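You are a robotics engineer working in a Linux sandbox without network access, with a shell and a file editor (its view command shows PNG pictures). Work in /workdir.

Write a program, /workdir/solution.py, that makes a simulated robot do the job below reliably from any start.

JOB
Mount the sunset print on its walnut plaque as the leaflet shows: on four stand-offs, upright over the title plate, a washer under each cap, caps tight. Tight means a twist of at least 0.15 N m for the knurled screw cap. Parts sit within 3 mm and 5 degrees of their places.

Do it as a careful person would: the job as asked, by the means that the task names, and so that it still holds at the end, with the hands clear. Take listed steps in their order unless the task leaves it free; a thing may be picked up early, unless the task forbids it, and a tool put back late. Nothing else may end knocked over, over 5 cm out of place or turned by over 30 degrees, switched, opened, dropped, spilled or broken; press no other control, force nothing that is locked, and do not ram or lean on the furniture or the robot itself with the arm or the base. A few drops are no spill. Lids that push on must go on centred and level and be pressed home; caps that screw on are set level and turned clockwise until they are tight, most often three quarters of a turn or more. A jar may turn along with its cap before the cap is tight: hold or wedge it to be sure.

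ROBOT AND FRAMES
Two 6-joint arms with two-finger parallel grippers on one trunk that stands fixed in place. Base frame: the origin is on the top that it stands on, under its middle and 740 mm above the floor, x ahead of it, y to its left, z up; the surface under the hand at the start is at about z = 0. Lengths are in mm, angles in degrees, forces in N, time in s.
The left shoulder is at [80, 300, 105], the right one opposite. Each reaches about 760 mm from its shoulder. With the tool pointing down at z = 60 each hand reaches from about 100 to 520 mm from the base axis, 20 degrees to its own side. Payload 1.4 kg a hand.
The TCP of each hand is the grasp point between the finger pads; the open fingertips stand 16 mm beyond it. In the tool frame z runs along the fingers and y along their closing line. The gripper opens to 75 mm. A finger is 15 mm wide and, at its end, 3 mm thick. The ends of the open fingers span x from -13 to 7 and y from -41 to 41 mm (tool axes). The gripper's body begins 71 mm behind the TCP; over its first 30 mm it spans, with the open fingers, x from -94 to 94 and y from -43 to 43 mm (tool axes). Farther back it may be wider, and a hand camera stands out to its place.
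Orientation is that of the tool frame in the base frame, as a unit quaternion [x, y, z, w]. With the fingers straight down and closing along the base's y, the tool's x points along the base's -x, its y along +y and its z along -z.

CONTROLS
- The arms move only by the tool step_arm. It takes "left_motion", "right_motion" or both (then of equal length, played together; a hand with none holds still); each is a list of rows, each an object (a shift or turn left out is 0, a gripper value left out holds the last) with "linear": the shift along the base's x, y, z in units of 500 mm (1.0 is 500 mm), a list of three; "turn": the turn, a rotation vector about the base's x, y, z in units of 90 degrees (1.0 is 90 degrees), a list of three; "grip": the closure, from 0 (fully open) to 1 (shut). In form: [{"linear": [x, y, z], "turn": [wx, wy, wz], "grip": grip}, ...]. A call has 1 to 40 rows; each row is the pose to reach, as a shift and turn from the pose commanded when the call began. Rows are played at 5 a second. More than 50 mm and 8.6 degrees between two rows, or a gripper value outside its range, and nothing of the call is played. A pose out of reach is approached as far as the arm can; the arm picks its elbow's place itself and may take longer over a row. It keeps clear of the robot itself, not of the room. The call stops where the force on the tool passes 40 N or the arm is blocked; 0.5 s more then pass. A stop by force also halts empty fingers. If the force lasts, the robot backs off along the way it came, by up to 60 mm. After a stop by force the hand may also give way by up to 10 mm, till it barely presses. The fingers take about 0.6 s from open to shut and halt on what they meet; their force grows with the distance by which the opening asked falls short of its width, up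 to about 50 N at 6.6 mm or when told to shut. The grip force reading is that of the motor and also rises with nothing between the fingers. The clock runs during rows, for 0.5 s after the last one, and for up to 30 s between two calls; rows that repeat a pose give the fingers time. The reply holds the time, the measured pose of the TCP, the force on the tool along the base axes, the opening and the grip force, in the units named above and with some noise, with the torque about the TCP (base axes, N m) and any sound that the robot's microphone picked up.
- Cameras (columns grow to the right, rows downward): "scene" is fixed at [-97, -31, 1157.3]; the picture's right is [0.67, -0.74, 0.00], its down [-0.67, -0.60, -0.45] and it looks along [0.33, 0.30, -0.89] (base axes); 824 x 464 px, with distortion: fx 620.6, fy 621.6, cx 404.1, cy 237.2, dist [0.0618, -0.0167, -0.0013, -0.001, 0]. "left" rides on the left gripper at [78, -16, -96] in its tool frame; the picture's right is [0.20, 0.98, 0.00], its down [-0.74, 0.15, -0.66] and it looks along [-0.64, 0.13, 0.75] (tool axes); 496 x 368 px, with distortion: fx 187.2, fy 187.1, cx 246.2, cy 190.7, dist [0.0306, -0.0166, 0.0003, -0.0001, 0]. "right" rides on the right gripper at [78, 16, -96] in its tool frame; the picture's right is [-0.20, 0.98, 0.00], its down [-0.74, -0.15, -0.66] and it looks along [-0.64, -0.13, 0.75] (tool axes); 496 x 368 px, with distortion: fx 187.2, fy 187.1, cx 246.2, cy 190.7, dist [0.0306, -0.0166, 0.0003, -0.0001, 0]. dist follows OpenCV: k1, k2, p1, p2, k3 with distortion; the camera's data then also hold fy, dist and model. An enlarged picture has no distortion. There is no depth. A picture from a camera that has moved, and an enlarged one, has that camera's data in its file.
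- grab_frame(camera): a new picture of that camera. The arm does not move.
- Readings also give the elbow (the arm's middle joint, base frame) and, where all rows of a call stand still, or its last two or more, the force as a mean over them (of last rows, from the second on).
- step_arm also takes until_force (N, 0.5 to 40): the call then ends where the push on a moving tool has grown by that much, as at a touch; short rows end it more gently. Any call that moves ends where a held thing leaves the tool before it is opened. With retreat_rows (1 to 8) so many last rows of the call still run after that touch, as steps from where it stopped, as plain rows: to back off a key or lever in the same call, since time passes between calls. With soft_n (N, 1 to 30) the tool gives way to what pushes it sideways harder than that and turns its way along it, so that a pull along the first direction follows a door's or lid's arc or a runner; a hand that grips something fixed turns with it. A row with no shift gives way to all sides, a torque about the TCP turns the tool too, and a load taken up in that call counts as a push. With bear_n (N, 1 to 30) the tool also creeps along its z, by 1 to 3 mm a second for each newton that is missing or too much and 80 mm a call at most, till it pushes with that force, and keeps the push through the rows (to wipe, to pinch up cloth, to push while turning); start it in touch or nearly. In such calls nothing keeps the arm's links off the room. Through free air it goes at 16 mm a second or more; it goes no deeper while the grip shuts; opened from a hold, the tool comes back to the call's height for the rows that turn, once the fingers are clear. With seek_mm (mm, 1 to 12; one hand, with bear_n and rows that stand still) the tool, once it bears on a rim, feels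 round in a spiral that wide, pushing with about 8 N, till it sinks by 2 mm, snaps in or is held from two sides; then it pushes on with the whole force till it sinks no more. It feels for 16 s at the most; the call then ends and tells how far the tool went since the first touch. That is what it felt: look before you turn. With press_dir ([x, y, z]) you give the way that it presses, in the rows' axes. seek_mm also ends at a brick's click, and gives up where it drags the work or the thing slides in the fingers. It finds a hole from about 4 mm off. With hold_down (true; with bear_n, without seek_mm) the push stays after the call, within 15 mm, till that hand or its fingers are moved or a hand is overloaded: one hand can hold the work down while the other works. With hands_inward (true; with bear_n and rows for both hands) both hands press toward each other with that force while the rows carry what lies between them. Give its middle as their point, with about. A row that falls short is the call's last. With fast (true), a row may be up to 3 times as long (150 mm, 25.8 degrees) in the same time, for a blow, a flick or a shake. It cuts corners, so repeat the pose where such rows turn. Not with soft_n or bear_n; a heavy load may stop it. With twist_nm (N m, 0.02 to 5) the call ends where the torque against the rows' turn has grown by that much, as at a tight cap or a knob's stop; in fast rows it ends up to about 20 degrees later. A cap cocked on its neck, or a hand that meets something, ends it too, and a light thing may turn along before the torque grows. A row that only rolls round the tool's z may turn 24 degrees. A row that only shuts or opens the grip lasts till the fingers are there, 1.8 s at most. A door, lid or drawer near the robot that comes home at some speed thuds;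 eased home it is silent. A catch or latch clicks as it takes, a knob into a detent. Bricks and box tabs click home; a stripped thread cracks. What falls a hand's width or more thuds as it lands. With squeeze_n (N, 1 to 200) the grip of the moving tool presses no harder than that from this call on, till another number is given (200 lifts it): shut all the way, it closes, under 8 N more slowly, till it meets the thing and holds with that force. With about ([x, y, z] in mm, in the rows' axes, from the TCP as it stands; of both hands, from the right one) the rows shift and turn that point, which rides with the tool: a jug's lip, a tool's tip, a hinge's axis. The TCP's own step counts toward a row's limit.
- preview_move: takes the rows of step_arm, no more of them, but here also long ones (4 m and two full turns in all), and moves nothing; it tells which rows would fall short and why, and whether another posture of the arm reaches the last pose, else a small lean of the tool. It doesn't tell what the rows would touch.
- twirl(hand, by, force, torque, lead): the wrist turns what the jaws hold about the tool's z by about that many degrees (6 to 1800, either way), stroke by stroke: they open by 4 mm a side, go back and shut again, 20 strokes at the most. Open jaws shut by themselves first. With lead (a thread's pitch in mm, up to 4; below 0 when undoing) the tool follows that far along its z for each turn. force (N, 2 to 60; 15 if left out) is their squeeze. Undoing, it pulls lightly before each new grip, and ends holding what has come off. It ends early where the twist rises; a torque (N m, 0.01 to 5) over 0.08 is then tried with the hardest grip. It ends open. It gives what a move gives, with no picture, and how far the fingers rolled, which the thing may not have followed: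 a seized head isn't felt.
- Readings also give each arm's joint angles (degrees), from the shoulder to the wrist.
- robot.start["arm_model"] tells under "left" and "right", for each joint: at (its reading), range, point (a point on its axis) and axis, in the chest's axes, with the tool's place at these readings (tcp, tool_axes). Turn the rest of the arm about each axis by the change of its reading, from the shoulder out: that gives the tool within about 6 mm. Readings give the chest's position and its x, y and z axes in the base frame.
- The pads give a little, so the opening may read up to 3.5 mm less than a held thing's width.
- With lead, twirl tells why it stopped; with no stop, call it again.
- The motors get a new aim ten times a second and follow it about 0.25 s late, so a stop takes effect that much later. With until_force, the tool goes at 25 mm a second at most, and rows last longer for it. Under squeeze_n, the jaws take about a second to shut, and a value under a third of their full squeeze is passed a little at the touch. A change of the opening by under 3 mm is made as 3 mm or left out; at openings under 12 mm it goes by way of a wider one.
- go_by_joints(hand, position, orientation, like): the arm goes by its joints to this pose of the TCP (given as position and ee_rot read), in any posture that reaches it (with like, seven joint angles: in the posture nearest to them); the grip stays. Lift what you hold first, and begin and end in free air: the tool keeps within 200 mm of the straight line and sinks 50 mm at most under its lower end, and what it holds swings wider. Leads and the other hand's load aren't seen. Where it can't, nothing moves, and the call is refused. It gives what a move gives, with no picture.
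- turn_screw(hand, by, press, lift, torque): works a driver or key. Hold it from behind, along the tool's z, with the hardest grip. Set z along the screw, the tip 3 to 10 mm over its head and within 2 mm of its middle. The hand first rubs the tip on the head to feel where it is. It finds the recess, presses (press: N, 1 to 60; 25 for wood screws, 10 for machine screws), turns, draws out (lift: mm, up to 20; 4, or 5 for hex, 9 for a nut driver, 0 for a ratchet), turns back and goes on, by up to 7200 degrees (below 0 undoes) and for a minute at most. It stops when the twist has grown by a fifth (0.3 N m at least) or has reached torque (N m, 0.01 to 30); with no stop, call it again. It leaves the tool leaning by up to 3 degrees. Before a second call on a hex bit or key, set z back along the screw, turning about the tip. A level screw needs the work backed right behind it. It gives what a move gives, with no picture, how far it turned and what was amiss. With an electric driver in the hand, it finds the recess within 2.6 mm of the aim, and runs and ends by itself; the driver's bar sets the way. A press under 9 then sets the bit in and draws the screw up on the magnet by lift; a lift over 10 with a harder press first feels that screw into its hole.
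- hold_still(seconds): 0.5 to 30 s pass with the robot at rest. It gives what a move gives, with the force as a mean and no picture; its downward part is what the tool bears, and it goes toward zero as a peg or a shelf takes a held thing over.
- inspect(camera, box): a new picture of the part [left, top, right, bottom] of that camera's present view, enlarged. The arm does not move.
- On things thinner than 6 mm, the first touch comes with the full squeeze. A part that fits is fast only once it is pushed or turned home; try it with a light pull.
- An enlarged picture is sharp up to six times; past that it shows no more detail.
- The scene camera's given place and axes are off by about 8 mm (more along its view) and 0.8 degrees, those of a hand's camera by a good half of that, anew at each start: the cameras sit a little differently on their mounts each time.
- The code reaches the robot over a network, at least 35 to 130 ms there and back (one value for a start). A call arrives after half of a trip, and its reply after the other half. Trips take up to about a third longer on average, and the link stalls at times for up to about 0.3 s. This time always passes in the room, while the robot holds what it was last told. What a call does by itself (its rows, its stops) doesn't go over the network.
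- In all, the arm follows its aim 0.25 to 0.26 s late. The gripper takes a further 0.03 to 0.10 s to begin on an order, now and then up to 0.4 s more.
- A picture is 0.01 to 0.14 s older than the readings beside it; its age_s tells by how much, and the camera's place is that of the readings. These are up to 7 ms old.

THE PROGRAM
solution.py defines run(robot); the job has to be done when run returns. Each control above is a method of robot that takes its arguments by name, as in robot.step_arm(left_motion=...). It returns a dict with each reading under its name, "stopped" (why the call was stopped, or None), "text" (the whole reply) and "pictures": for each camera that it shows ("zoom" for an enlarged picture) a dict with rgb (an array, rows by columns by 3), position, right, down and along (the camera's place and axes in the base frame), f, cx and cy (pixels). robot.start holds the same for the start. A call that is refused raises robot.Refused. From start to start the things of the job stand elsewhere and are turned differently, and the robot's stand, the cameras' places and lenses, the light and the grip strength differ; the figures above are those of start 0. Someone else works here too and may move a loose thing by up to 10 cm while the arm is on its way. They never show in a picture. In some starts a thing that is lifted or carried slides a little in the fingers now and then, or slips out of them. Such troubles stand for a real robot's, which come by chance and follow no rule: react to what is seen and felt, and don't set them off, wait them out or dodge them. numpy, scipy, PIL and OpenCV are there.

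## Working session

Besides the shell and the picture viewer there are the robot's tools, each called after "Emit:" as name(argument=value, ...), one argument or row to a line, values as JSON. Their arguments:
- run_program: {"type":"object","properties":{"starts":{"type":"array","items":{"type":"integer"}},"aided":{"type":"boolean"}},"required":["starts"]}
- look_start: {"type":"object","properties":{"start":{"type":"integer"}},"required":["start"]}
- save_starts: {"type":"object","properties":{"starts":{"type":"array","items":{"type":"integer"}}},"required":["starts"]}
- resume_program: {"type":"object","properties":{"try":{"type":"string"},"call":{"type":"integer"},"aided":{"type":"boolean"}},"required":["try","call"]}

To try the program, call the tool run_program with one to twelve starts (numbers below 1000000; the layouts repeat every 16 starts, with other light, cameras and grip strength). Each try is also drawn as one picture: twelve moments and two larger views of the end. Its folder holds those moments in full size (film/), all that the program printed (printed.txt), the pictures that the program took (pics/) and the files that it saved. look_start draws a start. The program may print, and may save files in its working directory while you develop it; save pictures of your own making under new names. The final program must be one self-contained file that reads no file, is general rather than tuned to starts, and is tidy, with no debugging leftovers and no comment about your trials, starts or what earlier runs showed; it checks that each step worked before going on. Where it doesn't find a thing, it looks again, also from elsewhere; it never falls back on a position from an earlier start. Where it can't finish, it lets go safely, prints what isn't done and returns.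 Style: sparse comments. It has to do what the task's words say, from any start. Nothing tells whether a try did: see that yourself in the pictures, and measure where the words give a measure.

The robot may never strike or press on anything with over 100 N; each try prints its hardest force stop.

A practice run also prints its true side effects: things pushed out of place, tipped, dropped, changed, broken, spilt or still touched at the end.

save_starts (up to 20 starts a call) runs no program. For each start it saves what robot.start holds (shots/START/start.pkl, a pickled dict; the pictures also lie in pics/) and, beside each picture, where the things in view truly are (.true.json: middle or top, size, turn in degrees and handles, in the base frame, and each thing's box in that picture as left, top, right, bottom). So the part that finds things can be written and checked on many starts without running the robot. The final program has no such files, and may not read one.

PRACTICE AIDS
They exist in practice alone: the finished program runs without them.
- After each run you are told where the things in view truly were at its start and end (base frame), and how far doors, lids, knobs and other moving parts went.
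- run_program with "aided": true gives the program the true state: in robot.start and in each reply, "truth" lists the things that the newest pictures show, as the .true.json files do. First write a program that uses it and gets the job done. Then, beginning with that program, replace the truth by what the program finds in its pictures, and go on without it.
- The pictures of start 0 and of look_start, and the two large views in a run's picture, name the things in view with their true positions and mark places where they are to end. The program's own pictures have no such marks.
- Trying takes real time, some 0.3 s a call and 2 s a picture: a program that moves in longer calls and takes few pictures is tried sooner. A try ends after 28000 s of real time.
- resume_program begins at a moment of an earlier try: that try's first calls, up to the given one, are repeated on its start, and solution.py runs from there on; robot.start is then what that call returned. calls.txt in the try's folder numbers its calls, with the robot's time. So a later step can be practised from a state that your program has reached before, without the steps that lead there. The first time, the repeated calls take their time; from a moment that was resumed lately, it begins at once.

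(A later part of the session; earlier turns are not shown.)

```bash
cd /workdir && cat src/edge.py src/things.py && cat exp/base.py dev.py
```

```text
class Edges:
    """Points on a thing's edges. The outside lies toward D x (line of sight); r rounds the edge."""

    def __init__(self, P, D, test, r=0., sigma=.3):
        self.P, self.test, self.r, self.sigma = np.asarray(P, float), test, r, sigma
        self.D = np.broadcast_to(D, self.P.shape)

    def only(self, keep):
        return Edges(self.P[keep], self.D[keep], self.test, self.r, self.sigma)

    def seen_from(self, eye):
        N = unit(np.cross(self.D, eye - self.P))
        return self.P + self.r * N, N


def line(a, b, test, step=4., trim=0., **k):
    a, b = vec(*a), vec(*b)
    d = np.linalg.norm(b - a)
    s = np.linspace(trim, d - trim, max(2, int(d / step)))
    return Edges(a + s[:, None] * (b - a) / d, (b - a) / d, test, **k)


def circle(n):
    a = np.arange(n) * 2 * np.pi / n
    return np.c_[np.cos(a), np.sin(a), 0 * a]


def ring(c, radius, test, n=32, **k):
    return Edges(vec(*c) + radius * circle(n), np.cross(UP, circle(n)), test, **k)


def corners(half_x, half_y, z, y=0.):
    return vec((-half_x, y - half_y, z), (half_x, y - half_y, z), (half_x, y + half_y, z), (-half_x, y + half_y, z))


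def sides(c):
    return zip(c, np.roll(c, -1, 0))


def merged(edges):
    groups = {}
    for e in edges:
        groups.setdefault((e.test, e.r, e.sigma), []).append(e)
    return [Edges(np.concatenate([e.P for e in g]), np.concatenate([e.D for e in g]), *key)
            for key, g in groups.items()]


def probe(view, T, e, reach):
    """Looks across each edge point for the real edge. Gives model points, found pixels, normals, quality."""
    M = inv(view.T) @ T
    P, N = e.seen_from(inv(M)[:3, 3])
    px = view.pix(app(M, P))
    ok = view.clear(px, 4)
    if not ok.any():
        return None
    P, N, px = P[ok], N[ok], px[ok]
    t = unit(view.pix(app(M, P + .1 * e.D[ok])) - px + 1e-9)
    n = np.c_[t[:, 1], -t[:, 0]]
    n *= np.sign(((view.pix(app(M, P + .1 * N)) - px) * n).sum(1))[:, None]
    g, k = 4, int(2 * reach) + 1
    s = np.arange(-k - g - 1, k + g + 2) * .5
    at = px[:, None] + s[None, :, None] * n[:, None]
    prof = sum(sample(view.img, at + j * t[:, None]) for j in (-1, 0, 1)) / 3
    a, b = prof[:, :-2 * g], prof[:, 2 * g:]
    way = unit(b - a + 1e-3)
    steep = ((prof[:, g + 1:-g + 1] - prof[:, g - 1:-g - 1]) * way).sum(-1)
    good = e.test(a, b) * view.clear(at[:, g:-g])
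    score = good * np.sqrt(np.maximum(steep, 0) + 1) * (1 - .3 * (s[g:-g] / s[-g]) ** 2)
    best, rows = score[:, 1:-1].argmax(1) + 1, np.arange(len(P))
    near = (best + g)[:, None] + np.arange(-g, g + 1)
    level = (prof[rows[:, None], near] * way[rows, best][:, None]).sum(-1)
    rise = np.maximum(np.diff(level, axis=1), 0) ** 2 + 1e-6
    off = (rise * (s[near][:, 1:] - .25)).sum(1) / rise.sum(1)
    return P, px + off[:, None] * n, n, good[rows, best] * soft(steep[rows, best], 1., 5.)


def gap(A, B):
    """Shift (mm) and turn (degrees) that take pose B to pose A."""
    return np.r_[A[:3, 3] - B[:3, 3], logr(A[:3, :3] @ B[:3, :3].T)]


def moved(T, d):
    return pose(rotv(d[3:]) @ T[:3, :3], T[:3, 3] + d[:3])


def doubt(mm, deg):
    return np.diag(np.r_[np.broadcast_to(mm, 3), np.broadcast_to(deg, 3)] ** 2.)


class Fit:
    """T and cov count the prior in; info and pull are what the picture alone tells about gap(pose, T)."""

    def __init__(self, T, cov, info=np.zeros((6, 6)), pull=np.zeros(6), tally=None):
        self.T, self.cov, self.info, self.pull, self.tally = T, cov, info, pull, tally or {}

    def hits(self, *tests):
        return sum(n for t, (n, _) in self.tally.items() if not tests or t in tests)

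    def share(self, *tests):
        return self.hits(*tests) / max(1, sum(n for t, (_, n) in self.tally.items() if not tests or t in tests))

    def spread(self, p):
        """Standard deviation (mm) of where a point of the model lies."""
        J = np.c_[np.eye(3), np.cross(np.eye(3), self.T[:3, :3] @ p).T * np.pi / 180]
        return math.sqrt(np.trace(J @ self.cov @ J.T))


def track(views, model, T0, cov, reaches=(12, 6, 3, 2), start=None, swell=1e-3):
    """Fits a thing's pose to its edges. cov tells how well T0 is known (base axes), swell by how many mm its size may deceive."""
    T, prior, out = T0 if start is None else start, np.linalg.inv(linalg.block_diag(cov, swell ** 2)), 0.
    for reach in reaches:
        found = [(v, e, *hit) for v in views for e in merged(model(app(inv(T), v.T[:3, 3]), v))
                 if len(e.P) and (hit := probe(v, T, e, reach))]
        if not found:
            return Fit(T0, cov)
        for scale in np.geomspace(max(reach / 2, 1.), max(reach / 6, .5), 5):
            H, g, tally = np.zeros((7, 7)), np.zeros(7), {}
            for v, e, P, px, n, good in found:
                lever = P @ T[:3, :3].T
                C = app(inv(v.T), lever + T[:3, 3])
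                at = v.pix(C)
                J = np.stack([((v.pix(C + .01 * d) - at) * n).sum(1) * 100 for d in v.T[:3, :3]], 1)
                J = np.c_[J, np.cross(lever, J) * np.pi / 180, np.linalg.norm(J, axis=1)]
                res = ((px - at) * n).sum(1) - out * J[:, 6]
                w = good / (1 + (res / (scale * e.sigma / .3)) ** 2) ** 2 / (2 * e.sigma) ** 2
                H += J.T @ (J * w[:, None])
                g += J.T @ (res * w)
                hit = (good > .3) & (np.abs(res) < 4 * e.sigma)
                tally[e.test] = np.add(tally.get(e.test, 0), (hit.sum(), len(hit)))
            d = np.linalg.solve(H + prior, g + prior @ np.r_[gap(T0, T), -out])
            T, out = moved(T, d[:6]), out + d[6]
    return Fit(T, np.linalg.inv(H + prior)[:6, :6], H[:6, :6], (g - H @ d)[:6], tally)


def warmth(c):
    return (c[..., 0] - c[..., 1]) / (c[..., 0] + c[..., 1] + 8.)


def light(c):
    return np.log(c.mean(-1) + 10.)


def tint(c):
    """Redness, blueness and brightness of a colour, each against the table's."""
    r, g, b = np.moveaxis(np.log((c + 4.) / (TABLE + 4.).astype(np.float32)), -1, 0)
    return r - g, b - g, g


def is_table(c):
    red, blue, lit = tint(c)
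    return soft(red, .12, .06) * soft(red, -.25, -.15) * soft(blue, .2, .12) * soft(blue, -.22, -.12) * soft(lit, .55, .4)


def is_walnut(c):
    red, blue, lit = tint(c)
    return soft(red, .24, .3) * soft(red, .62, .54) * soft(blue, -.19, -.11) * soft(blue, .25, .16) * soft(lit, .25, .05)


def is_pine(c):
    red, blue, lit = tint(c)
    return soft(red, .2, .3) * soft(red, .62, .54) * soft(blue, -.06, -.14) * soft(lit, -.35, -.15)


def is_hills(c):
    red, blue, _ = tint(c)
    return soft(red, .25, .35) * soft(blue, .17, .28)


def is_sky(c):
    red, blue, lit = tint(c)
    return np.maximum(soft(np.maximum(red, lit - .15), .15, .25) * soft(blue, -.04, -.13) * soft(lit, -.1, .1), .7 * soft(lit, .45, .6))


def is_steel(c):
    red, blue, lit = tint(c)
    return soft(red, .05, .11) * soft(red, .4, .32) * soft(blue, -.13, -.06) * soft(blue, .45, .35) * soft(lit, -.55, -.3)


def is_black(c):
    red, blue, lit = tint(c)
    return soft(lit, -.2, -.45) * soft(red, .42, .34) * soft(blue, -.1, 0.) * soft(red, .06, .12)


def differ(a, b):
    return soft(np.linalg.norm(np.log((a + 10.) / (b + 10.)), axis=-1), .06, .25)


def walnut_edge(a, b):
    return soft(warmth(a) - warmth(b), .05, .15) * soft(warmth(b), .03, -.02) * soft(warmth(a), .03, .1)


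def foot_edge(a, b):
    return soft(warmth(a) - warmth(b), .04, .12) * soft(warmth(b), .06, .01) * soft(warmth(a), .03, .1)


def title_edge(a, b):
    yellow = tint(b)[1] - tint(a)[1]
    return (soft(light(a) - light(b), .15, .45) * soft(warmth(b), .03, .1)
            * soft(np.maximum(yellow / 2, (light(a) - light(b)) / 4 - .05), .05, .2))


def stud_edge(a, b):
    return soft(warmth(b) - warmth(a), .02, .1) * soft(warmth(b), .05, .1) * soft(light(a) - light(b), -.3, .2)


def proud_edge(a, b):
    return differ(a, b) * soft(np.linalg.norm(np.subtract(tint(a)[:2], np.reshape((.2, .12), (2, 1, 1))), axis=0), .35, .2)


def pine_edge(a, b):
    return soft(warmth(a) - warmth(b), .04, .12) * soft(warmth(b), .05, 0.) * soft(light(a) - light(b), -.2, .1)


def print_edge(a, b):
    inner = np.maximum(is_hills(a), is_sky(a))
    return inner * differ(a, b) * soft(inner - np.maximum(is_hills(b), is_sky(b)), .1, .5)


def bore_edge(a, b):
    return differ(a, b) * np.maximum(is_hills(b), is_sky(b))


def finger_edge(a, b):
    return soft(light(b) - light(a), .1, .35) * soft(a.max(-1), 105, 80) * soft(np.abs(tint(a)[0] - .2), .2, .12)


PLAQUE, BOARD, PRINT = vec(121.92, 91.44, 20.), vec(105., 85., 8.), vec(101.6, 63.5, 41.)
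STUDS = corners(86.36, 48.26, 50.3, 8.7)
HOLES = corners(86.36, 48.26, 0.)
REST, SEAT, NUDGE = vec(60., 40., 40.), vec(0., 8.7, 40.), vec(.3, .3, .1)


def slab(eye, size, top_test, r=0.):
    out = []
    for (a, b), (c, d) in zip(sides(corners(*(size - r))), sides(corners(*size[:2], 0.))):
        facing = unit(np.cross(b - a, UP)) @ unit(eye - (a + b) / 2)
        if facing < .15:
            out.append(line(a, b, top_test, 4, 3, r=r, sigma=.3 if facing < 0 else 1.2))
        else:
            out.append(line(c, d, foot_edge, 8, 6, sigma=.8))
    return out


def stud_edges(eye, top, low, test):
    foot, toward = vec(*top[:2], low), circle(16) @ unit((eye - top) * [1, 1, 0])
    out = [line(foot, top, test, 1.5, 2., r=2.9), line(top, foot, test, 1.5, 2., r=2.9),
           ring(top, 2.1, test, 16).only(toward < -.7)]
    return out + [ring(foot, 2.9, test, 16).only(toward > .3)] * int(low == PLAQUE[2])


def plaque_model(eye, view, stack, mounted):
    """stack: the height up to which each stud is hidden. The print has too much play on the studs to count."""
    out = slab(eye, PLAQUE, walnut_edge, 3.) + [line(a, b, title_edge, 3, 2) for a, b in sides(corners(40., 9., 20.3, -74.7))]
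    if mounted:
        out = [e.only(~within(e.P + (eye - e.P) * (SEAT[2] - e.P[:, 2:]) / (eye[2] - e.P[:, 2:]) - SEAT, PRINT, 3)) for e in out]
    for top, z in zip(STUDS, stack):
        if z < 45:
            out += stud_edges(eye, top, z, proud_edge if mounted else stud_edge)
        for kind, middle in ((WASHER, 41.5), (CAP, 49.)):
            if z == middle + kind.height / 2:
                middle = vec(*top[:2], middle)
                out += [Edges(e.P + middle, e.D, e.test, e.r, .6) for e in kind.model(eye - middle, view) if e.test is not flank_edge]
    return out


def board_model(eye, view):
    return slab(eye, BOARD, pine_edge)


def print_model(eye, view):
    rim = [line(a, b, print_edge, 4, 3) for a, b in sides(corners(*PRINT[:2], 0.))]
    return rim + [ring(c, 4., bore_edge, 12, sigma=.5) for c in HOLES
                  if view and view.f[0] * (eye - c)[2] > .9 * (eye - c) @ (eye - c)]


def finger_model(eye, view):
    """The outline of both fingers in the tool frame."""
    out, half = [], view.width / 2
    for s in (-1, 1):
        outer = [(7 - .06 * z, s * (half + t), z) for z, t in ((11, 2.65), (-15, 6.3), (-21, 8.6), (-40, 15.8))]
        runs = [(a, b, vec(0, s, 0), 1.5) for a, b in zip(outer, outer[1:])]
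        runs.append(((4.6, s * (half + .9), 16), (4.6, s * (half + 1.7), 16), UP, .25))
        if half > 30:
            far = [(x, s * (half + .45), z) for x, z in ((-14.6, 8), (-26, -8), (-35.6, -24))]
            runs += [(a, b, vec(0, -s, 0), 1.5) for a, b in zip(far, far[1:])]
            runs.append(((-4, s * (half + .45), 16.4), (1, s * (half + .45), 16.4), vec(0, -s, 0), 1.))
        for a, b, outward, step in runs:
            if np.cross(np.subtract(b, a), eye - a) @ outward < 0:
                a, b = b, a
            out.append(line(a, b, finger_edge, step, sigma=.4))
    return out


def hand_hulls(width):
    """Convex pieces of the gripper in the tool frame."""
    out = [np.r_[corners(49., 46., -64.), corners(49., 46., -100.)] - (45., 0, 0)]
    for s in (-1, 1):
        cuts = [[(x, s * (width / 2 + y), z) for x in span for y in (0, t)]
                for z, span, t in ((16.5, (-7, 6), 2.7), (-15, (-31, 8), 6.5), (-66, (-66, 13), 27))]
        out += [vec(*cuts[0], *cuts[1]), vec(*cuts[1], *cuts[2])]
    return out


import pickle,time,traceback,os,io,sys,glob
np.set_printoptions(precision=2,suppress=True,linewidth=170)
T0=time.time();LIMIT=45;CAPS=4
class Enough(Exception): pass
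import builtins
DBG=[]
def print(*a,**k):
    if not DBG: DBG.append(open('dbg.txt','w'))
    builtins.print(*a,file=DBG[0],flush=True)
    if str(a[0]).startswith(('Not done','ENOUGH')): builtins.print(*a)
class Log:
    def __init__(s,robot):
        s.r=robot; s.log=[]; s.start=robot.start; s.Refused=robot.Refused; s.tag=None; s.truth={}; s.keep=[]
        s.log.append(dict(name='start',args={},out={k:v for k,v in robot.start.items() if k!='pictures'},tag=None)); s.first=0; s.imgs={}
    def __getattr__(s,n):
        def f(**k):
            if time.time()-T0>LIMIT*60: raise Enough('real time is up')
            try: o=getattr(s.r,n)(**k)
            except s.Refused as e:
                s.log.append(dict(name=n,args=k,out=None,tag=str(e)));print('  ! refused',e);raise
            for t in o.get('truth') or []: s.truth[(t['name'],tuple(t['centre']))]=t
            s.log.append(dict(name=n,args=k,out={a:b for a,b in o.items() if a!='pictures'},tag=s.tag))
            if o['stopped'] or 'out of reach' in o['text']: print('  !',s.n(),n,o['stopped'],[l[:200] for l in o['text'].split('\n') if 'reach' in l])
            for l in o['text'].split('\n'):
                if 'sound' in l or 'heard' in l: print('  ~',s.n(),l[:150])
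            return o
        return f
    def n(s): return s.first+len(s.log)-1
    def stash(s,tag,v,keep=False,**k):
        if not keep: v.source.place(v)
        d={a:b for a,b in v.__dict__.items() if a not in('source','img','rgb','open')}
        d['jpg']=cv2.imencode('.png',v.rgb)[1];d['mask']=cv2.imencode('.png',v.open.astype(np.uint8))[1]
        s.keep.append(dict(tag=tag,view=d,lens=v.source.lens() if hasattr(v.source,'lens') else None,call=s.n(),**k))
    def save(s):
        pickle.dump(s.log,open('log.pkl','wb'));pickle.dump((s.keep,list(s.truth.values())),open('keep.pkl','wb'))
    def names(s): return {id(v):k for k,v in globals().items() if isinstance(v,(type,Kind,type(run))) and getattr(v,'__module__',None)==run.__module__ or k in('PRINT','UP')}
    def checkpoint(s,tag,state):
        names=s.names()
        class P(pickle.Pickler):
            def persistent_id(_,o):
                if o is s: return 'robot'
                if isinstance(o,np.ndarray) and o.dtype==np.uint8 and o.ndim==3:
                    if id(o) not in s.imgs:
                        s.imgs[id(o)]=(o,f'ck_img{len(s.imgs)}.png');cv2.imwrite(s.imgs[id(o)][1],o)
                    return s.imgs[id(o)][1]
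                return names.get(id(o))
        S=state[0] if isinstance(state,tuple) else state
        with open(f'ck_{s.n()}_{tag}.pkl','wb') as f: P(f).dump(state)
        if tag!=s.tag: print(f'== {tag} call {s.n()} cpu {time.process_time():.0f} real {(time.time()-T0)/60:.1f}')
        s.tag=tag
        if tag=='Caps' and state[1][0][1].placed is None and 4-len(state[1][0][1].studs)>=CAPS: raise Enough('caps')
    def restore(s,path):
        class U(pickle.Unpickler):
            def persistent_load(_,k): return s if k=='robot' else cv2.imread(os.path.dirname(path)+'/'+k) if k.endswith('.png') else globals()[k]
        s.first=int(os.path.basename(path).split('_')[1])
        return U(open(path,'rb')).load()
def _get(v):
    d=dict(v.__dict__);del d['img'];d['open']=np.packbits(v.open>0);return d
def _set(v,d):
    v.__dict__.update(d)
    if 'img' not in d: v.img=(v.rgb*v.gain).astype(np.float32);v.open=np.unpackbits(v.open)[:v.h*v.w].reshape(v.h,v.w).astype(np.float32)
def _copy(v):
    c=View.__new__(View);c.__dict__.update(v.__dict__);return c
View.__getstate__,View.__setstate__,View.__copy__=_get,_set,_copy
real_run=globals().get('run')
def run(robot):
    r=Log(robot)
    try: main(r)
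    except Enough as e: print('ENOUGH',e,r.n(),f'{(time.time()-T0)/60:.0f} min')
    except Exception: print(traceback.format_exc());raise
    finally: print('END',r.n(),f'{(time.time()-T0)/60:.1f} min cpu {time.process_time():.0f}');r.save()
def show(tag,o): print('>>',tag,'|',' / '.join(l for l in o['text'].split('\n') if not l.startswith(('right_','chest','left_elbow','left_joint','left_ee','left_pos')))[:500])
import json,pickle,glob,os,sys,time
for f in 'kin cam edge things belief arm find parts room scene hands sheet caps'.split()+os.environ.get('MORE','').split():
    exec(compile(open(f'/workdir/src/{f}.py').read(),f'/workdir/src/{f}.py','exec'))
from tile import tile
np.set_printoptions(precision=2,suppress=True,linewidth=170)
def loadpic(path):
    d=json.load(open(path[:-4]+'.json'));d['rgb']=cv2.imread(path)[:,:,::-1].copy();return d
def load(path): return View(loadpic(path))
def draw(v,T,model,z=2,im=None,col=(255,255,0)):
    if im is None: im=cv2.resize((v.rgb[:,:,::-1]*(.6+.4*v.open[...,None])).astype(np.uint8),None,fx=z,fy=z,interpolation=cv2.INTER_CUBIC)
    eye=app(inv(T),v.T[:3,3])
    for e in model(eye,v):
        if not len(e.P):continue
        P,_=e.seen_from(eye);px=v.pix(app(inv(v.T)@T,P))
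        for p in px[v.clear(px)]: cv2.circle(im,tuple(np.round(((p+.5)*z-.5)*16).astype(int).tolist()),14,col,-1,cv2.LINE_AA,4)
    return im
class Fake: pass
def survey_data(d):
    """arms and views of a logged survey run"""
    L=pickle.load(open(d+'/log.pkl','rb'));r=Fake();r.start=dict(L[0]['out']);r.start['pictures']={c:loadpic(f'{d}/pics/000_{c}.png') for c in ('left','right')}
    B=Belief();arms={s:Arm(r,s,B) for s in ('left','right')};views={s:[arms[s].make_view(r.start['pictures'][s])] for s in arms}
    files={s:sorted(glob.glob(f'{d}/pics/*_{s}.png'))[1:] for s in arms};cmd={s:a.chain.fk(a.q) for s,a in arms.items()};truth={}
    for e in L:
        for t in e['out'].get('truth') or []: truth[(t['name'],tuple(t['centre']))]=t
        if e['name']=='step_arm':
            for s,a in arms.items():
                if s+'_motion' in e['args']:
                    w=e['args'][s+'_motion'][-1];cmd[s]=moved(cmd[s],np.r_[vec(*w['linear'])*500,vec(*w['turn'])*90]);a.aim=a.chain.ik(cmd[s]);a.note(e['out'])
        if e['name']=='grab_frame':
            s=e['args']['camera'];p=loadpic(files[s].pop(0));a=arms[s];a.q=a.chain.ik(View(p).T@inv(a.mount));views[s].append(a.make_view(p))
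    return r,B,arms,views,list(truth.values())
def unstash(k):
    v=View.__new__(View);v.__dict__.update(k['view']);v.rgb=cv2.imdecode(v.jpg,1);v.open=cv2.imdecode(v.mask,0).astype(np.float32);v.img=(v.rgb*v.gain).astype(np.float32);return v
def _set(v,d):
    v.__dict__.update(d)
    if 'img' not in d: v.img=(v.rgb*v.gain).astype(np.float32);v.open=np.unpackbits(v.open)[:v.h*v.w].reshape(v.h,v.w).astype(np.float32)
def _copy(v):
    c=View.__new__(View);c.__dict__.update(v.__dict__);return c
View.__setstate__,View.__copy__=_set,_copy
def ck(run,tag='Mounting',n=0):
    fs=sorted(glob.glob(f'/workdir/runs/{run}/ck_*_{tag}.pkl'),key=lambda f:int(f.split('ck_')[1].split('_')[0])) if isinstance(tag,str) else glob.glob(f'/workdir/runs/{run}/ck_{tag}_*.pkl')
    path=fs[n]
    class U(pickle.Unpickler):
        def persistent_load(_,k): return Fake() if k=='robot' else cv2.imread(os.path.dirname(path)+'/'+k) if k.endswith('.png') else globals().get(k,Fake)
    return U(open(path,'rb')).load()
RUNS={0:'023_start16',2:'022_start2',3:'023_start19',4:'023_start20',5:'023_start21',6:'022_start6',7:'023_start23',8:'022_start8',9:'023_start25',11:'023_start27',12:'023_start28',14:'023_start30',15:'023_start31'}
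def layout(s):
    if s in RUNS: return ck(RUNS[s])[0]
    S=ck({1:'023_start17',10:'023_start26',13:'022_start13'}[s],'Hardware',-1)[0];S.stack=[39.]*4;S.parts=[p for p in S.parts if p.kind is not BARREL];return S
```

```bash
cd /workdir && cat src/parts.py && cat show.py t21.py && grep -n "def \|^class " src/sheet.py src/arm.py
```

```text
def face_edge(a, b):
    return soft(np.linalg.norm(np.log((a + 10.) / (b + 10.)), axis=-1), .08, .25) * soft(is_table(a), .9, .5)


def hole_edge(a, b):
    return differ(a, b) * soft(light(b) - light(a), .05, .3)


def flank_edge(a, b):
    return soft(np.linalg.norm(np.log((a + 10.) / (b + 10.)), axis=-1), .03, .14)


def black_edge(a, b):
    bluer = soft(tint(b)[1] - tint(a)[1], .04, .15) * is_hills(b)
    return np.maximum(soft(light(b) - light(a), .04, .25), bluer) * soft(a.max(-1), 125, 100)


class Kind:
    """A round part. Its frame has z along the axis and the origin in its middle."""

    def __init__(self, name, radius, height, hole, rims=None):
        self.name, self.radius, self.height, self.hole = name, radius, height, hole
        self.rims = rims or [(radius, height / 2)] * 2

    def model(self, eye, view, mirror=False):
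        """mirror: its faces are upright, and so take the colour of what it lies on."""
        out, half = [], self.height / 2
        rim, dark = circle(48), self is WASHER
        toward = rim @ eye - self.radius > 0
        for end, (radius, z) in zip((1, -1), self.rims):
            closed, shown = self is CAP and end > 0, end * eye[2] > half
            e = Edges(radius * rim + (0, 0, end * z), end * np.cross(UP, rim) * (1 if shown else -1),
                      black_edge if dark else face_edge if shown and not mirror else flank_edge, 0., .5)
            if not shown:
                e.D = -e.D * np.sign((np.cross(e.D, eye - e.P) @ UP) * -end)[:, None]
            out.append(e if shown and not dark else e.only(~toward if shown else toward))
            if shown and not closed and end * eye[2] > .3 * np.linalg.norm(eye):
                out.append(Edges(self.hole * circle(20) + (0, 0, end * half), end * np.cross(UP, circle(20)),
                                 flank_edge if dark or mirror else hole_edge, 0., .5))
        if np.hypot(*eye[:2]) > 2 * self.radius and not dark:
            low, high = vec(0, 0, 1.5 - half), vec(0, 0, half - (3. if self is CAP else 1.5))
            out += [line(a, b, flank_edge, 1.5, r=self.radius, sigma=.5) for a, b in ((low, high), (high, low))]
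        return out

    def hull(self, grow=0.):
        return np.concatenate([(self.radius + grow) * circle(12) + (0, 0, s * (self.height / 2 + grow)) for s in (-1, 1)])

    def level(self, axis):
        """How high the middle lies over its support."""
        return abs(axis[2]) * self.height / 2 + self.radius * math.sqrt(max(0., 1 - axis[2] ** 2))


BARREL, WASHER = Kind('barrel', 10.5, 19., 3.5), Kind('washer', 10.5, 3., 3.25)
CAP = Kind('cap', 11., 12., 3., [(9.75, 6.), (10.72, 6.)])


def along(axis, p):
    """A pose at p with its z along this axis."""
    turn = np.cross(UP, axis)
    angle = math.degrees(math.atan2(np.linalg.norm(turn), axis[2]))
    return pose(rotv(angle * unit(turn + (1e-9, 0, 0))), p)


def misfit(view, kind, T):
    """How much speaks against a steel part lying like this: wood within its outline, knurls on its face, a hole in a closed end."""
    def colours(P):
        px = view.project(app(T, P))
        return sample(view.img, px[None])[0], view.clear(px)

    c, seen = colours(np.concatenate([7 * circle(12) + (0, 0, z * kind.height) for z in (-.4, 0, .4)]))
    out = .3 * soft(np.maximum(is_pine(c), is_walnut(c)) @ seen / max(1, seen.sum()), .6, .9)
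    way = unit(app(inv(T), view.T[:3, 3]))
    face = np.concatenate([r * circle(16) for r in (1.5, 5., 6.5, 8.)]) + UP * math.copysign(kind.height / 2, way[2])
    (c, seen), *beside = (colours(face + d) for d in ((0, 0, 0), (.8, 0, 0), (0, .8, 0)))
    if abs(way[2]) > .25 and seen.mean() > .9:
        out += .25 * soft(sum(np.abs(light(b) - light(c))[16:].mean() for b, _ in beside), .05, .12)
        hole = np.percentile(light(c[16:32]), 25) - light(c[:16]).mean()
        out += .3 * soft(hole, .08, .2) * (kind is CAP and way[2] > 0)
    return out


def examine(view, px, rest, kinds):
    """Tries the ways in which a part could lie at this pixel, and gives the best fit. rest tells how high it would lie."""
    def lying(kind, axis, px, end, deg, reaches):
        face = axis * end * kind.height / 2
        T = along(axis, view.on_plane(px, rest(kind, axis) + face[2]) - face)
        zoom = view.f[0] / np.linalg.norm(T[:3, 3] - view.T[:3, 3])
        model = functools.partial(kind.model, mirror=abs(axis[2]) < .3)
        fit = track([view], model, T, doubt((4., 4., 1.), deg), [r * zoom for r in reaches] + [4, 2.5], swell=.15)
        share = (fit.share() + fit.share(black_edge)) / 2 if kind is WASHER else fit.share() - misfit(view, kind, fit.T)
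        fit.kind, fit.worth = kind, share * soft(fit.hits(), 15, 45) - .03 * (axis[2] < .98) - .05 * (abs(axis[2]) < .3)
        return fit

    def attempt(kind, tilt, bearing, deg, end=1):
        fit = lying(kind, rz(bearing) @ ry(tilt) @ UP, px, end, deg, (3.5, 1.6))
        axis, middle = fit.T[:3, 2:].T
        if 0 < tilt < 90 and fit.worth > .45:
            fit = lying(kind, axis, view.project(middle), 0, 4., (1.2,))
        return fit

    fits = [attempt(kind, 0, 0, 1.5) for kind in kinds]
    if max(f.worth for f in fits) < .85:
        toward = heading(view.T[:3, 3] - view.on_plane(px, rest(kinds[0], UP)))
        for kind in kinds:
            fits += [attempt(kind, 28, toward + b, 8.) for b in range(0, 360, 60)]
            if kind is WASHER:
                fits += [attempt(kind, 52, b, 10., 0) for b in range(0, 360, 30)]
            else:
                fits += [attempt(kind, 90, b, (1.5, 1.5, 15.), 0) for b in range(0, 360 if kind is CAP else 180, 23)]
                fits += [attempt(kind, 90, toward + b, (1.5, 1.5, 15.)) for b in range(-50, 51, 25)]
            if kind is CAP:
                fits += [attempt(kind, 32, toward + b, 8., 0) for b in range(120, 241, 30)] + [attempt(kind, 180, 0, 1.5, -1)]
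    return max(fits, key=lambda f: f.worth)


def band(values, step, inner, outer):
    """Means over a ring round every cell."""
    n = int(outer / step) + 1
    r = step * np.hypot(*np.mgrid[-n:n + 1, -n:n + 1])
    kernel = (soft(r, outer + step / 2, outer - step / 2) * soft(r, inner - step / 2, inner + step / 2)).astype(np.float32)
    return cv2.filter2D(values.astype(np.float32), -1, kernel / kernel.sum())


def discs(view, z=17., middle=None, span=360.):
    """Round tops of a part's size in a picture: kind, pixel and score of each."""
    step = 1.5
    x, y = view.T[:2, 3] if middle is None else middle[:2]
    grid = Map(step, (x - span, x + span), (y - span, y + span))
    c, weight = grid.seen(view, z)
    shown = weight > .03
    whole = (band(shown, step, -9, 9.) > .97) & (band(shown, step, 13., 19.) > .6)
    steel, black, lit = is_steel(c), is_black(c), light(c)

    def around(values):
        return band(values * shown, step, 13.5, 19.) / np.maximum(band(shown, step, 13.5, 19.), .1)

    hole = band(lit, step, 5., 8.5) - band(lit, step, -9, 2.2)
    ground = np.maximum.reduce([is_table(c), is_pine(c), is_walnut(c), is_hills(c)])
    scores = (band(steel, step, 4.5, 9.) - around(steel)) * soft(around(ground), .3, .7), \
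        (band(black, step, 4.5, 9.) - around(black)) * soft(around(ground), .2, .6)
    out = []
    for dark, score in enumerate(scores):
        score = cv2.GaussianBlur(score, (0, 0), .8) * whole
        for i, j in zip(*np.nonzero((score > .35) & (score == ndimage.maximum_filter(score, 15)))):
            near = hole[max(i - 2, 0):i + 3, max(j - 2, 0):j + 3].max()
            kind = WASHER if dark else BARREL if near > .25 else CAP
            out.append((kind, view.project(vec(*grid.xy[i, j], z)), score[i, j], weight[i, j], near))
    return out


def rounds(view, top, span):
    """Pixels where a close picture shows a round outline of a part's size, the clearest first."""
    grid = Map(1, (top[0] - span, top[0] + span), (top[1] - span, top[1] + span))
    c, weight = grid.seen(view, top[2])
    c, score = np.log(c + 10.), 0.
    for d in circle(24):
        (a, seen), (b, _) = ((np.roll(c, shift, (0, 1)), np.roll(weight, shift, (0, 1)))
                             for shift in (np.round(-r * d[:2]).astype(int) for r in (8.3, 12.2)))
        score = score + soft(np.linalg.norm(a - b, axis=-1), .05, .22) * (seen > 0) / 24
    score = cv2.GaussianBlur(score * (weight > 0), (0, 0), .8)[12:-12, 12:-12]
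    peaks = np.argwhere((score > .45) & (score == ndimage.maximum_filter(score, 11)))
    return [view.project(vec(*grid.xy[i + 12, j + 12], top[2])) for i, j in sorted(peaks, key=lambda at: -score[tuple(at)])]
import sys
exec(open('/workdir/dev.py').read())
def keep(run): return pickle.load(open(f'/workdir/runs/{run}/keep.pkl','rb'))[0]
def pic(k,z=1.5):
    v=unstash(k);t=k['tag']
    K={'barrel':BARREL,'washer':WASHER,'cap':CAP}
    im=None
    if t in('examine','check','cap'): im=draw(v,k['T'],K[k['kind']].model,z)
    if t=='sight':
        im=draw(v,k['plaque'],lambda e,w:plaque_model(e,w,k['stack'],k['mounted']),z) if k['plaque'] is not None else draw(v,np.eye(4),lambda e,w:[],z)
        w=v.bare();w.T=k['lens'];im=draw(w,k['H'],K[k['kind']].model,z,im,(0,0,255))
    if t=='lost': im=draw(v,k['plaque'],lambda e,w:plaque_model(e,w,k['stack'],k['mounted']),z)
    if t in('sheet','seated'):
        im=draw(v,k['P'],print_model,z)
        if k['plaque'] is not None: im=draw(v,k['plaque'],lambda e,w:plaque_model(e,w,k['stack'],False),z,im,(0,0,255))
    if im is None: im=draw(v,np.eye(4),lambda e,w:[],z)
    return im
if __name__=='__main__':
    Ks=[k for k in keep(sys.argv[1]) if k['tag'] in sys.argv[2].split(',')]
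    print([(i,k['call']) for i,k in enumerate(Ks)])
    if len(sys.argv)>3:
        idx=eval('np.r_['+sys.argv[3]+']');cols=int(sys.argv[4]) if len(sys.argv)>4 else 3
        tile([pic(Ks[i]) for i in idx],cols,'/workdir/v/a.png',1700,[f"{i} {Ks[i]['tag']} {Ks[i]['call']}" for i in idx])
import pickle,sys,glob,numpy as np
np.set_printoptions(precision=0,suppress=True,linewidth=170)
for d in sorted(sum((glob.glob(f'runs/{r}_start*') for r in sys.argv[1:]),[])):
    try: L=pickle.load(open(d+'/log.pkl','rb'))
    except Exception as e: continue
    idx=[i for i,e in enumerate(L) if e['out'] and e['out'].get('truth')]
    if not idx: continue
    print(d,len(L),'truth till',idx[-1])
    prev=None;tcp={}
    for i in idx:
        o=L[i]['out']
        old=dict(tcp)
        for s in('left','right'):
            if s+'_position' in o: tcp[s]=np.array(o[s+'_position'])
        now=o['truth']
        if prev is not None and L[i]['name'] not in('grab_frame','inspect'):
            for name in {t['name'] for t in now}:
                A=[np.array(t['centre']) for t in prev if t['name']==name];B=[np.array(t['centre']) for t in now if t['name']==name]
                gone=[a for a in A if min(np.linalg.norm(a-b) for b in B)>8];new=[b for b in B if not A or min(np.linalg.norm(a-b) for a in A)>8]
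                lim=170 if 'print' in name else 50
                gone=[a for a in gone if min(np.linalg.norm(a-p) for p in old.values())>lim];new=[a for a in new if min(np.linalg.norm(a-p) for p in tcp.values())>lim]
                if gone and new: print('   ',i,L[i]['name'],L[i]['tag'],o.get('clock'),name,gone,'->',new,'tcp',[round(min(np.linalg.norm(g-p) for p in old.values())) for g in gone],[round(min(np.linalg.norm(g-p) for p in tcp.values())) for g in gone])
        prev=now
src/sheet.py:9:class Pinch:
src/sheet.py:12:    def __init__(self, arm, edge, offset, angle, flip):
src/sheet.py:23:class Sheet(Thing):
src/sheet.py:27:    def __init__(self, at, carrier, T, pivot, sigma):
src/sheet.py:32:    def held(self, x=None):
src/sheet.py:35:    def pose(self, x=None):
src/sheet.py:38:    def points(self):
src/sheet.py:41:    def locate(self, view, guesses=()):
src/sheet.py:48:class Lie:
src/sheet.py:51:    def __init__(self, P, support=None, size=HOLES[2]):
src/sheet.py:54:    def hinge(self, spot):
src/sheet.py:64:    def tool(self, pinch, tilt, lift=90., T=None):
src/sheet.py:70:    def stations(self, pinch, tilt, T=None):
src/sheet.py:75:    def play(self, tool):
src/sheet.py:82:class Push:
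src/sheet.py:86:    def __init__(self, edge, place):
src/sheet.py:93:    def reach(self, misses):
src/sheet.py:99:    def tool(self, P, hand, lean):
src/sheet.py:104:    def opening(self, P, tool):
src/sheet.py:109:class Mounting:
src/sheet.py:114:    def __init__(self, scene):
src/sheet.py:129:    def step(self):
src/sheet.py:145:    def holds(self, arm):
src/sheet.py:149:    def recover(self):
src/sheet.py:160:    def give_up(self):
src/sheet.py:169:    def on_studs(self):
src/sheet.py:172:    def lying(self):
src/sheet.py:176:    def effort(self, pinch, lie):
src/sheet.py:190:    def efforts(self, lie):
src/sheet.py:197:    def tilt(self, pinch, lie):
src/sheet.py:205:    def prospects(self):
src/sheet.py:214:    def first_pinch(self):
src/sheet.py:222:    def next_meeting(self):
src/sheet.py:233:    def meeting(self, taking):
src/sheet.py:254:    def confirm(self, arm):
src/sheet.py:265:    def ready(self, arm, T, width):
src/sheet.py:272:    def shut(self, pinch):
src/sheet.py:281:    def take(self):
src/sheet.py:305:    def feel(self, arm):
src/sheet.py:309:    def measure(self, arm):
src/sheet.py:328:    def follow_plaque(self, view, sheet, margin):
src/sheet.py:336:    def hand_over(self, taking, P):
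src/sheet.py:354:    def withdraw(self):
src/sheet.py:364:    def carry(self, arm, lie, swing=0.):
src/sheet.py:372:    def lower(self, arm, lie, tilt):
src/sheet.py:382:    def lay(self, arm):
src/sheet.py:404:    def perch(self, T):
src/sheet.py:409:    def review(self, shift):
src/sheet.py:423:    def observe(self, view, shift=0.):
src/sheet.py:443:    def dropped(self):
src/sheet.py:446:    def misses(self, x=None):
src/sheet.py:449:    def best_push(self):
src/sheet.py:467:    def nudge(self):
src/sheet.py:492:    def find(self):
src/arm.py:4:class Setback(Exception):
src/arm.py:8:class Stopped(Setback):
src/arm.py:12:class Blind(Setback):
src/arm.py:16:def stride(A, B):
src/arm.py:22:def fewest_turns(J, off):
src/arm.py:32:class Arm:
src/arm.py:37:    def __init__(self, robot, side, belief):
src/arm.py:51:    def angles(self, reply):
src/arm.py:58:    def note(self, reply):
src/arm.py:67:    def near(self, q):
src/arm.py:70:    def lags(self, q):
src/arm.py:75:        def torque(p, weight, joints=6):
src/arm.py:83:    def tool(self, q=None, slack=0., x=None, local=1.):
src/arm.py:89:    def pose(self, x=None):
src/arm.py:92:    def lens(self, x=None):
src/arm.py:96:    def solve(self, T):
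src/arm.py:101:    def make_view(self, pic):
src/arm.py:108:    def hulls(self):
src/arm.py:111:    def load(self):
src/arm.py:114:    def camera(self, view, x=None):
src/arm.py:117:    def shake(self, view):
src/arm.py:121:    def place(self, view):
src/arm.py:124:    def find_fingers(self, views):
src/arm.py:137:    def call(self, name, **args):
src/arm.py:142:    def play(self, aims, grip=None, **options):
src/arm.py:167:    def settle(self):
src/arm.py:177:    def follow(self, path, pace=34., **options):
src/arm.py:204:    def straight(self, T, start=None):
src/arm.py:211:    def slide(self, T, pace=12., within=None):
src/arm.py:224:    def over(self, T, height):
src/arm.py:230:    def rise(self, height, pace=12.):
src/arm.py:237:    def jog(self, *goals):
src/arm.py:248:    def adjust(self, turns, back=np.zeros(6)):
src/arm.py:256:    def misses(self, points, goals, turns=0.):
src/arm.py:262:    def line_up(self, points, goals, height, within, over=2.5):
src/arm.py:279:    def dip(self, point, z, free=np.inf):
src/arm.py:291:    def grip(self, width, rows=2, **options):
src/arm.py:294:    def widen(self, width):
src/arm.py:299:    def picture(self, name, **args):
src/arm.py:308:    def look(self):
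src/arm.py:312:    def zoom(self, point, span):
```

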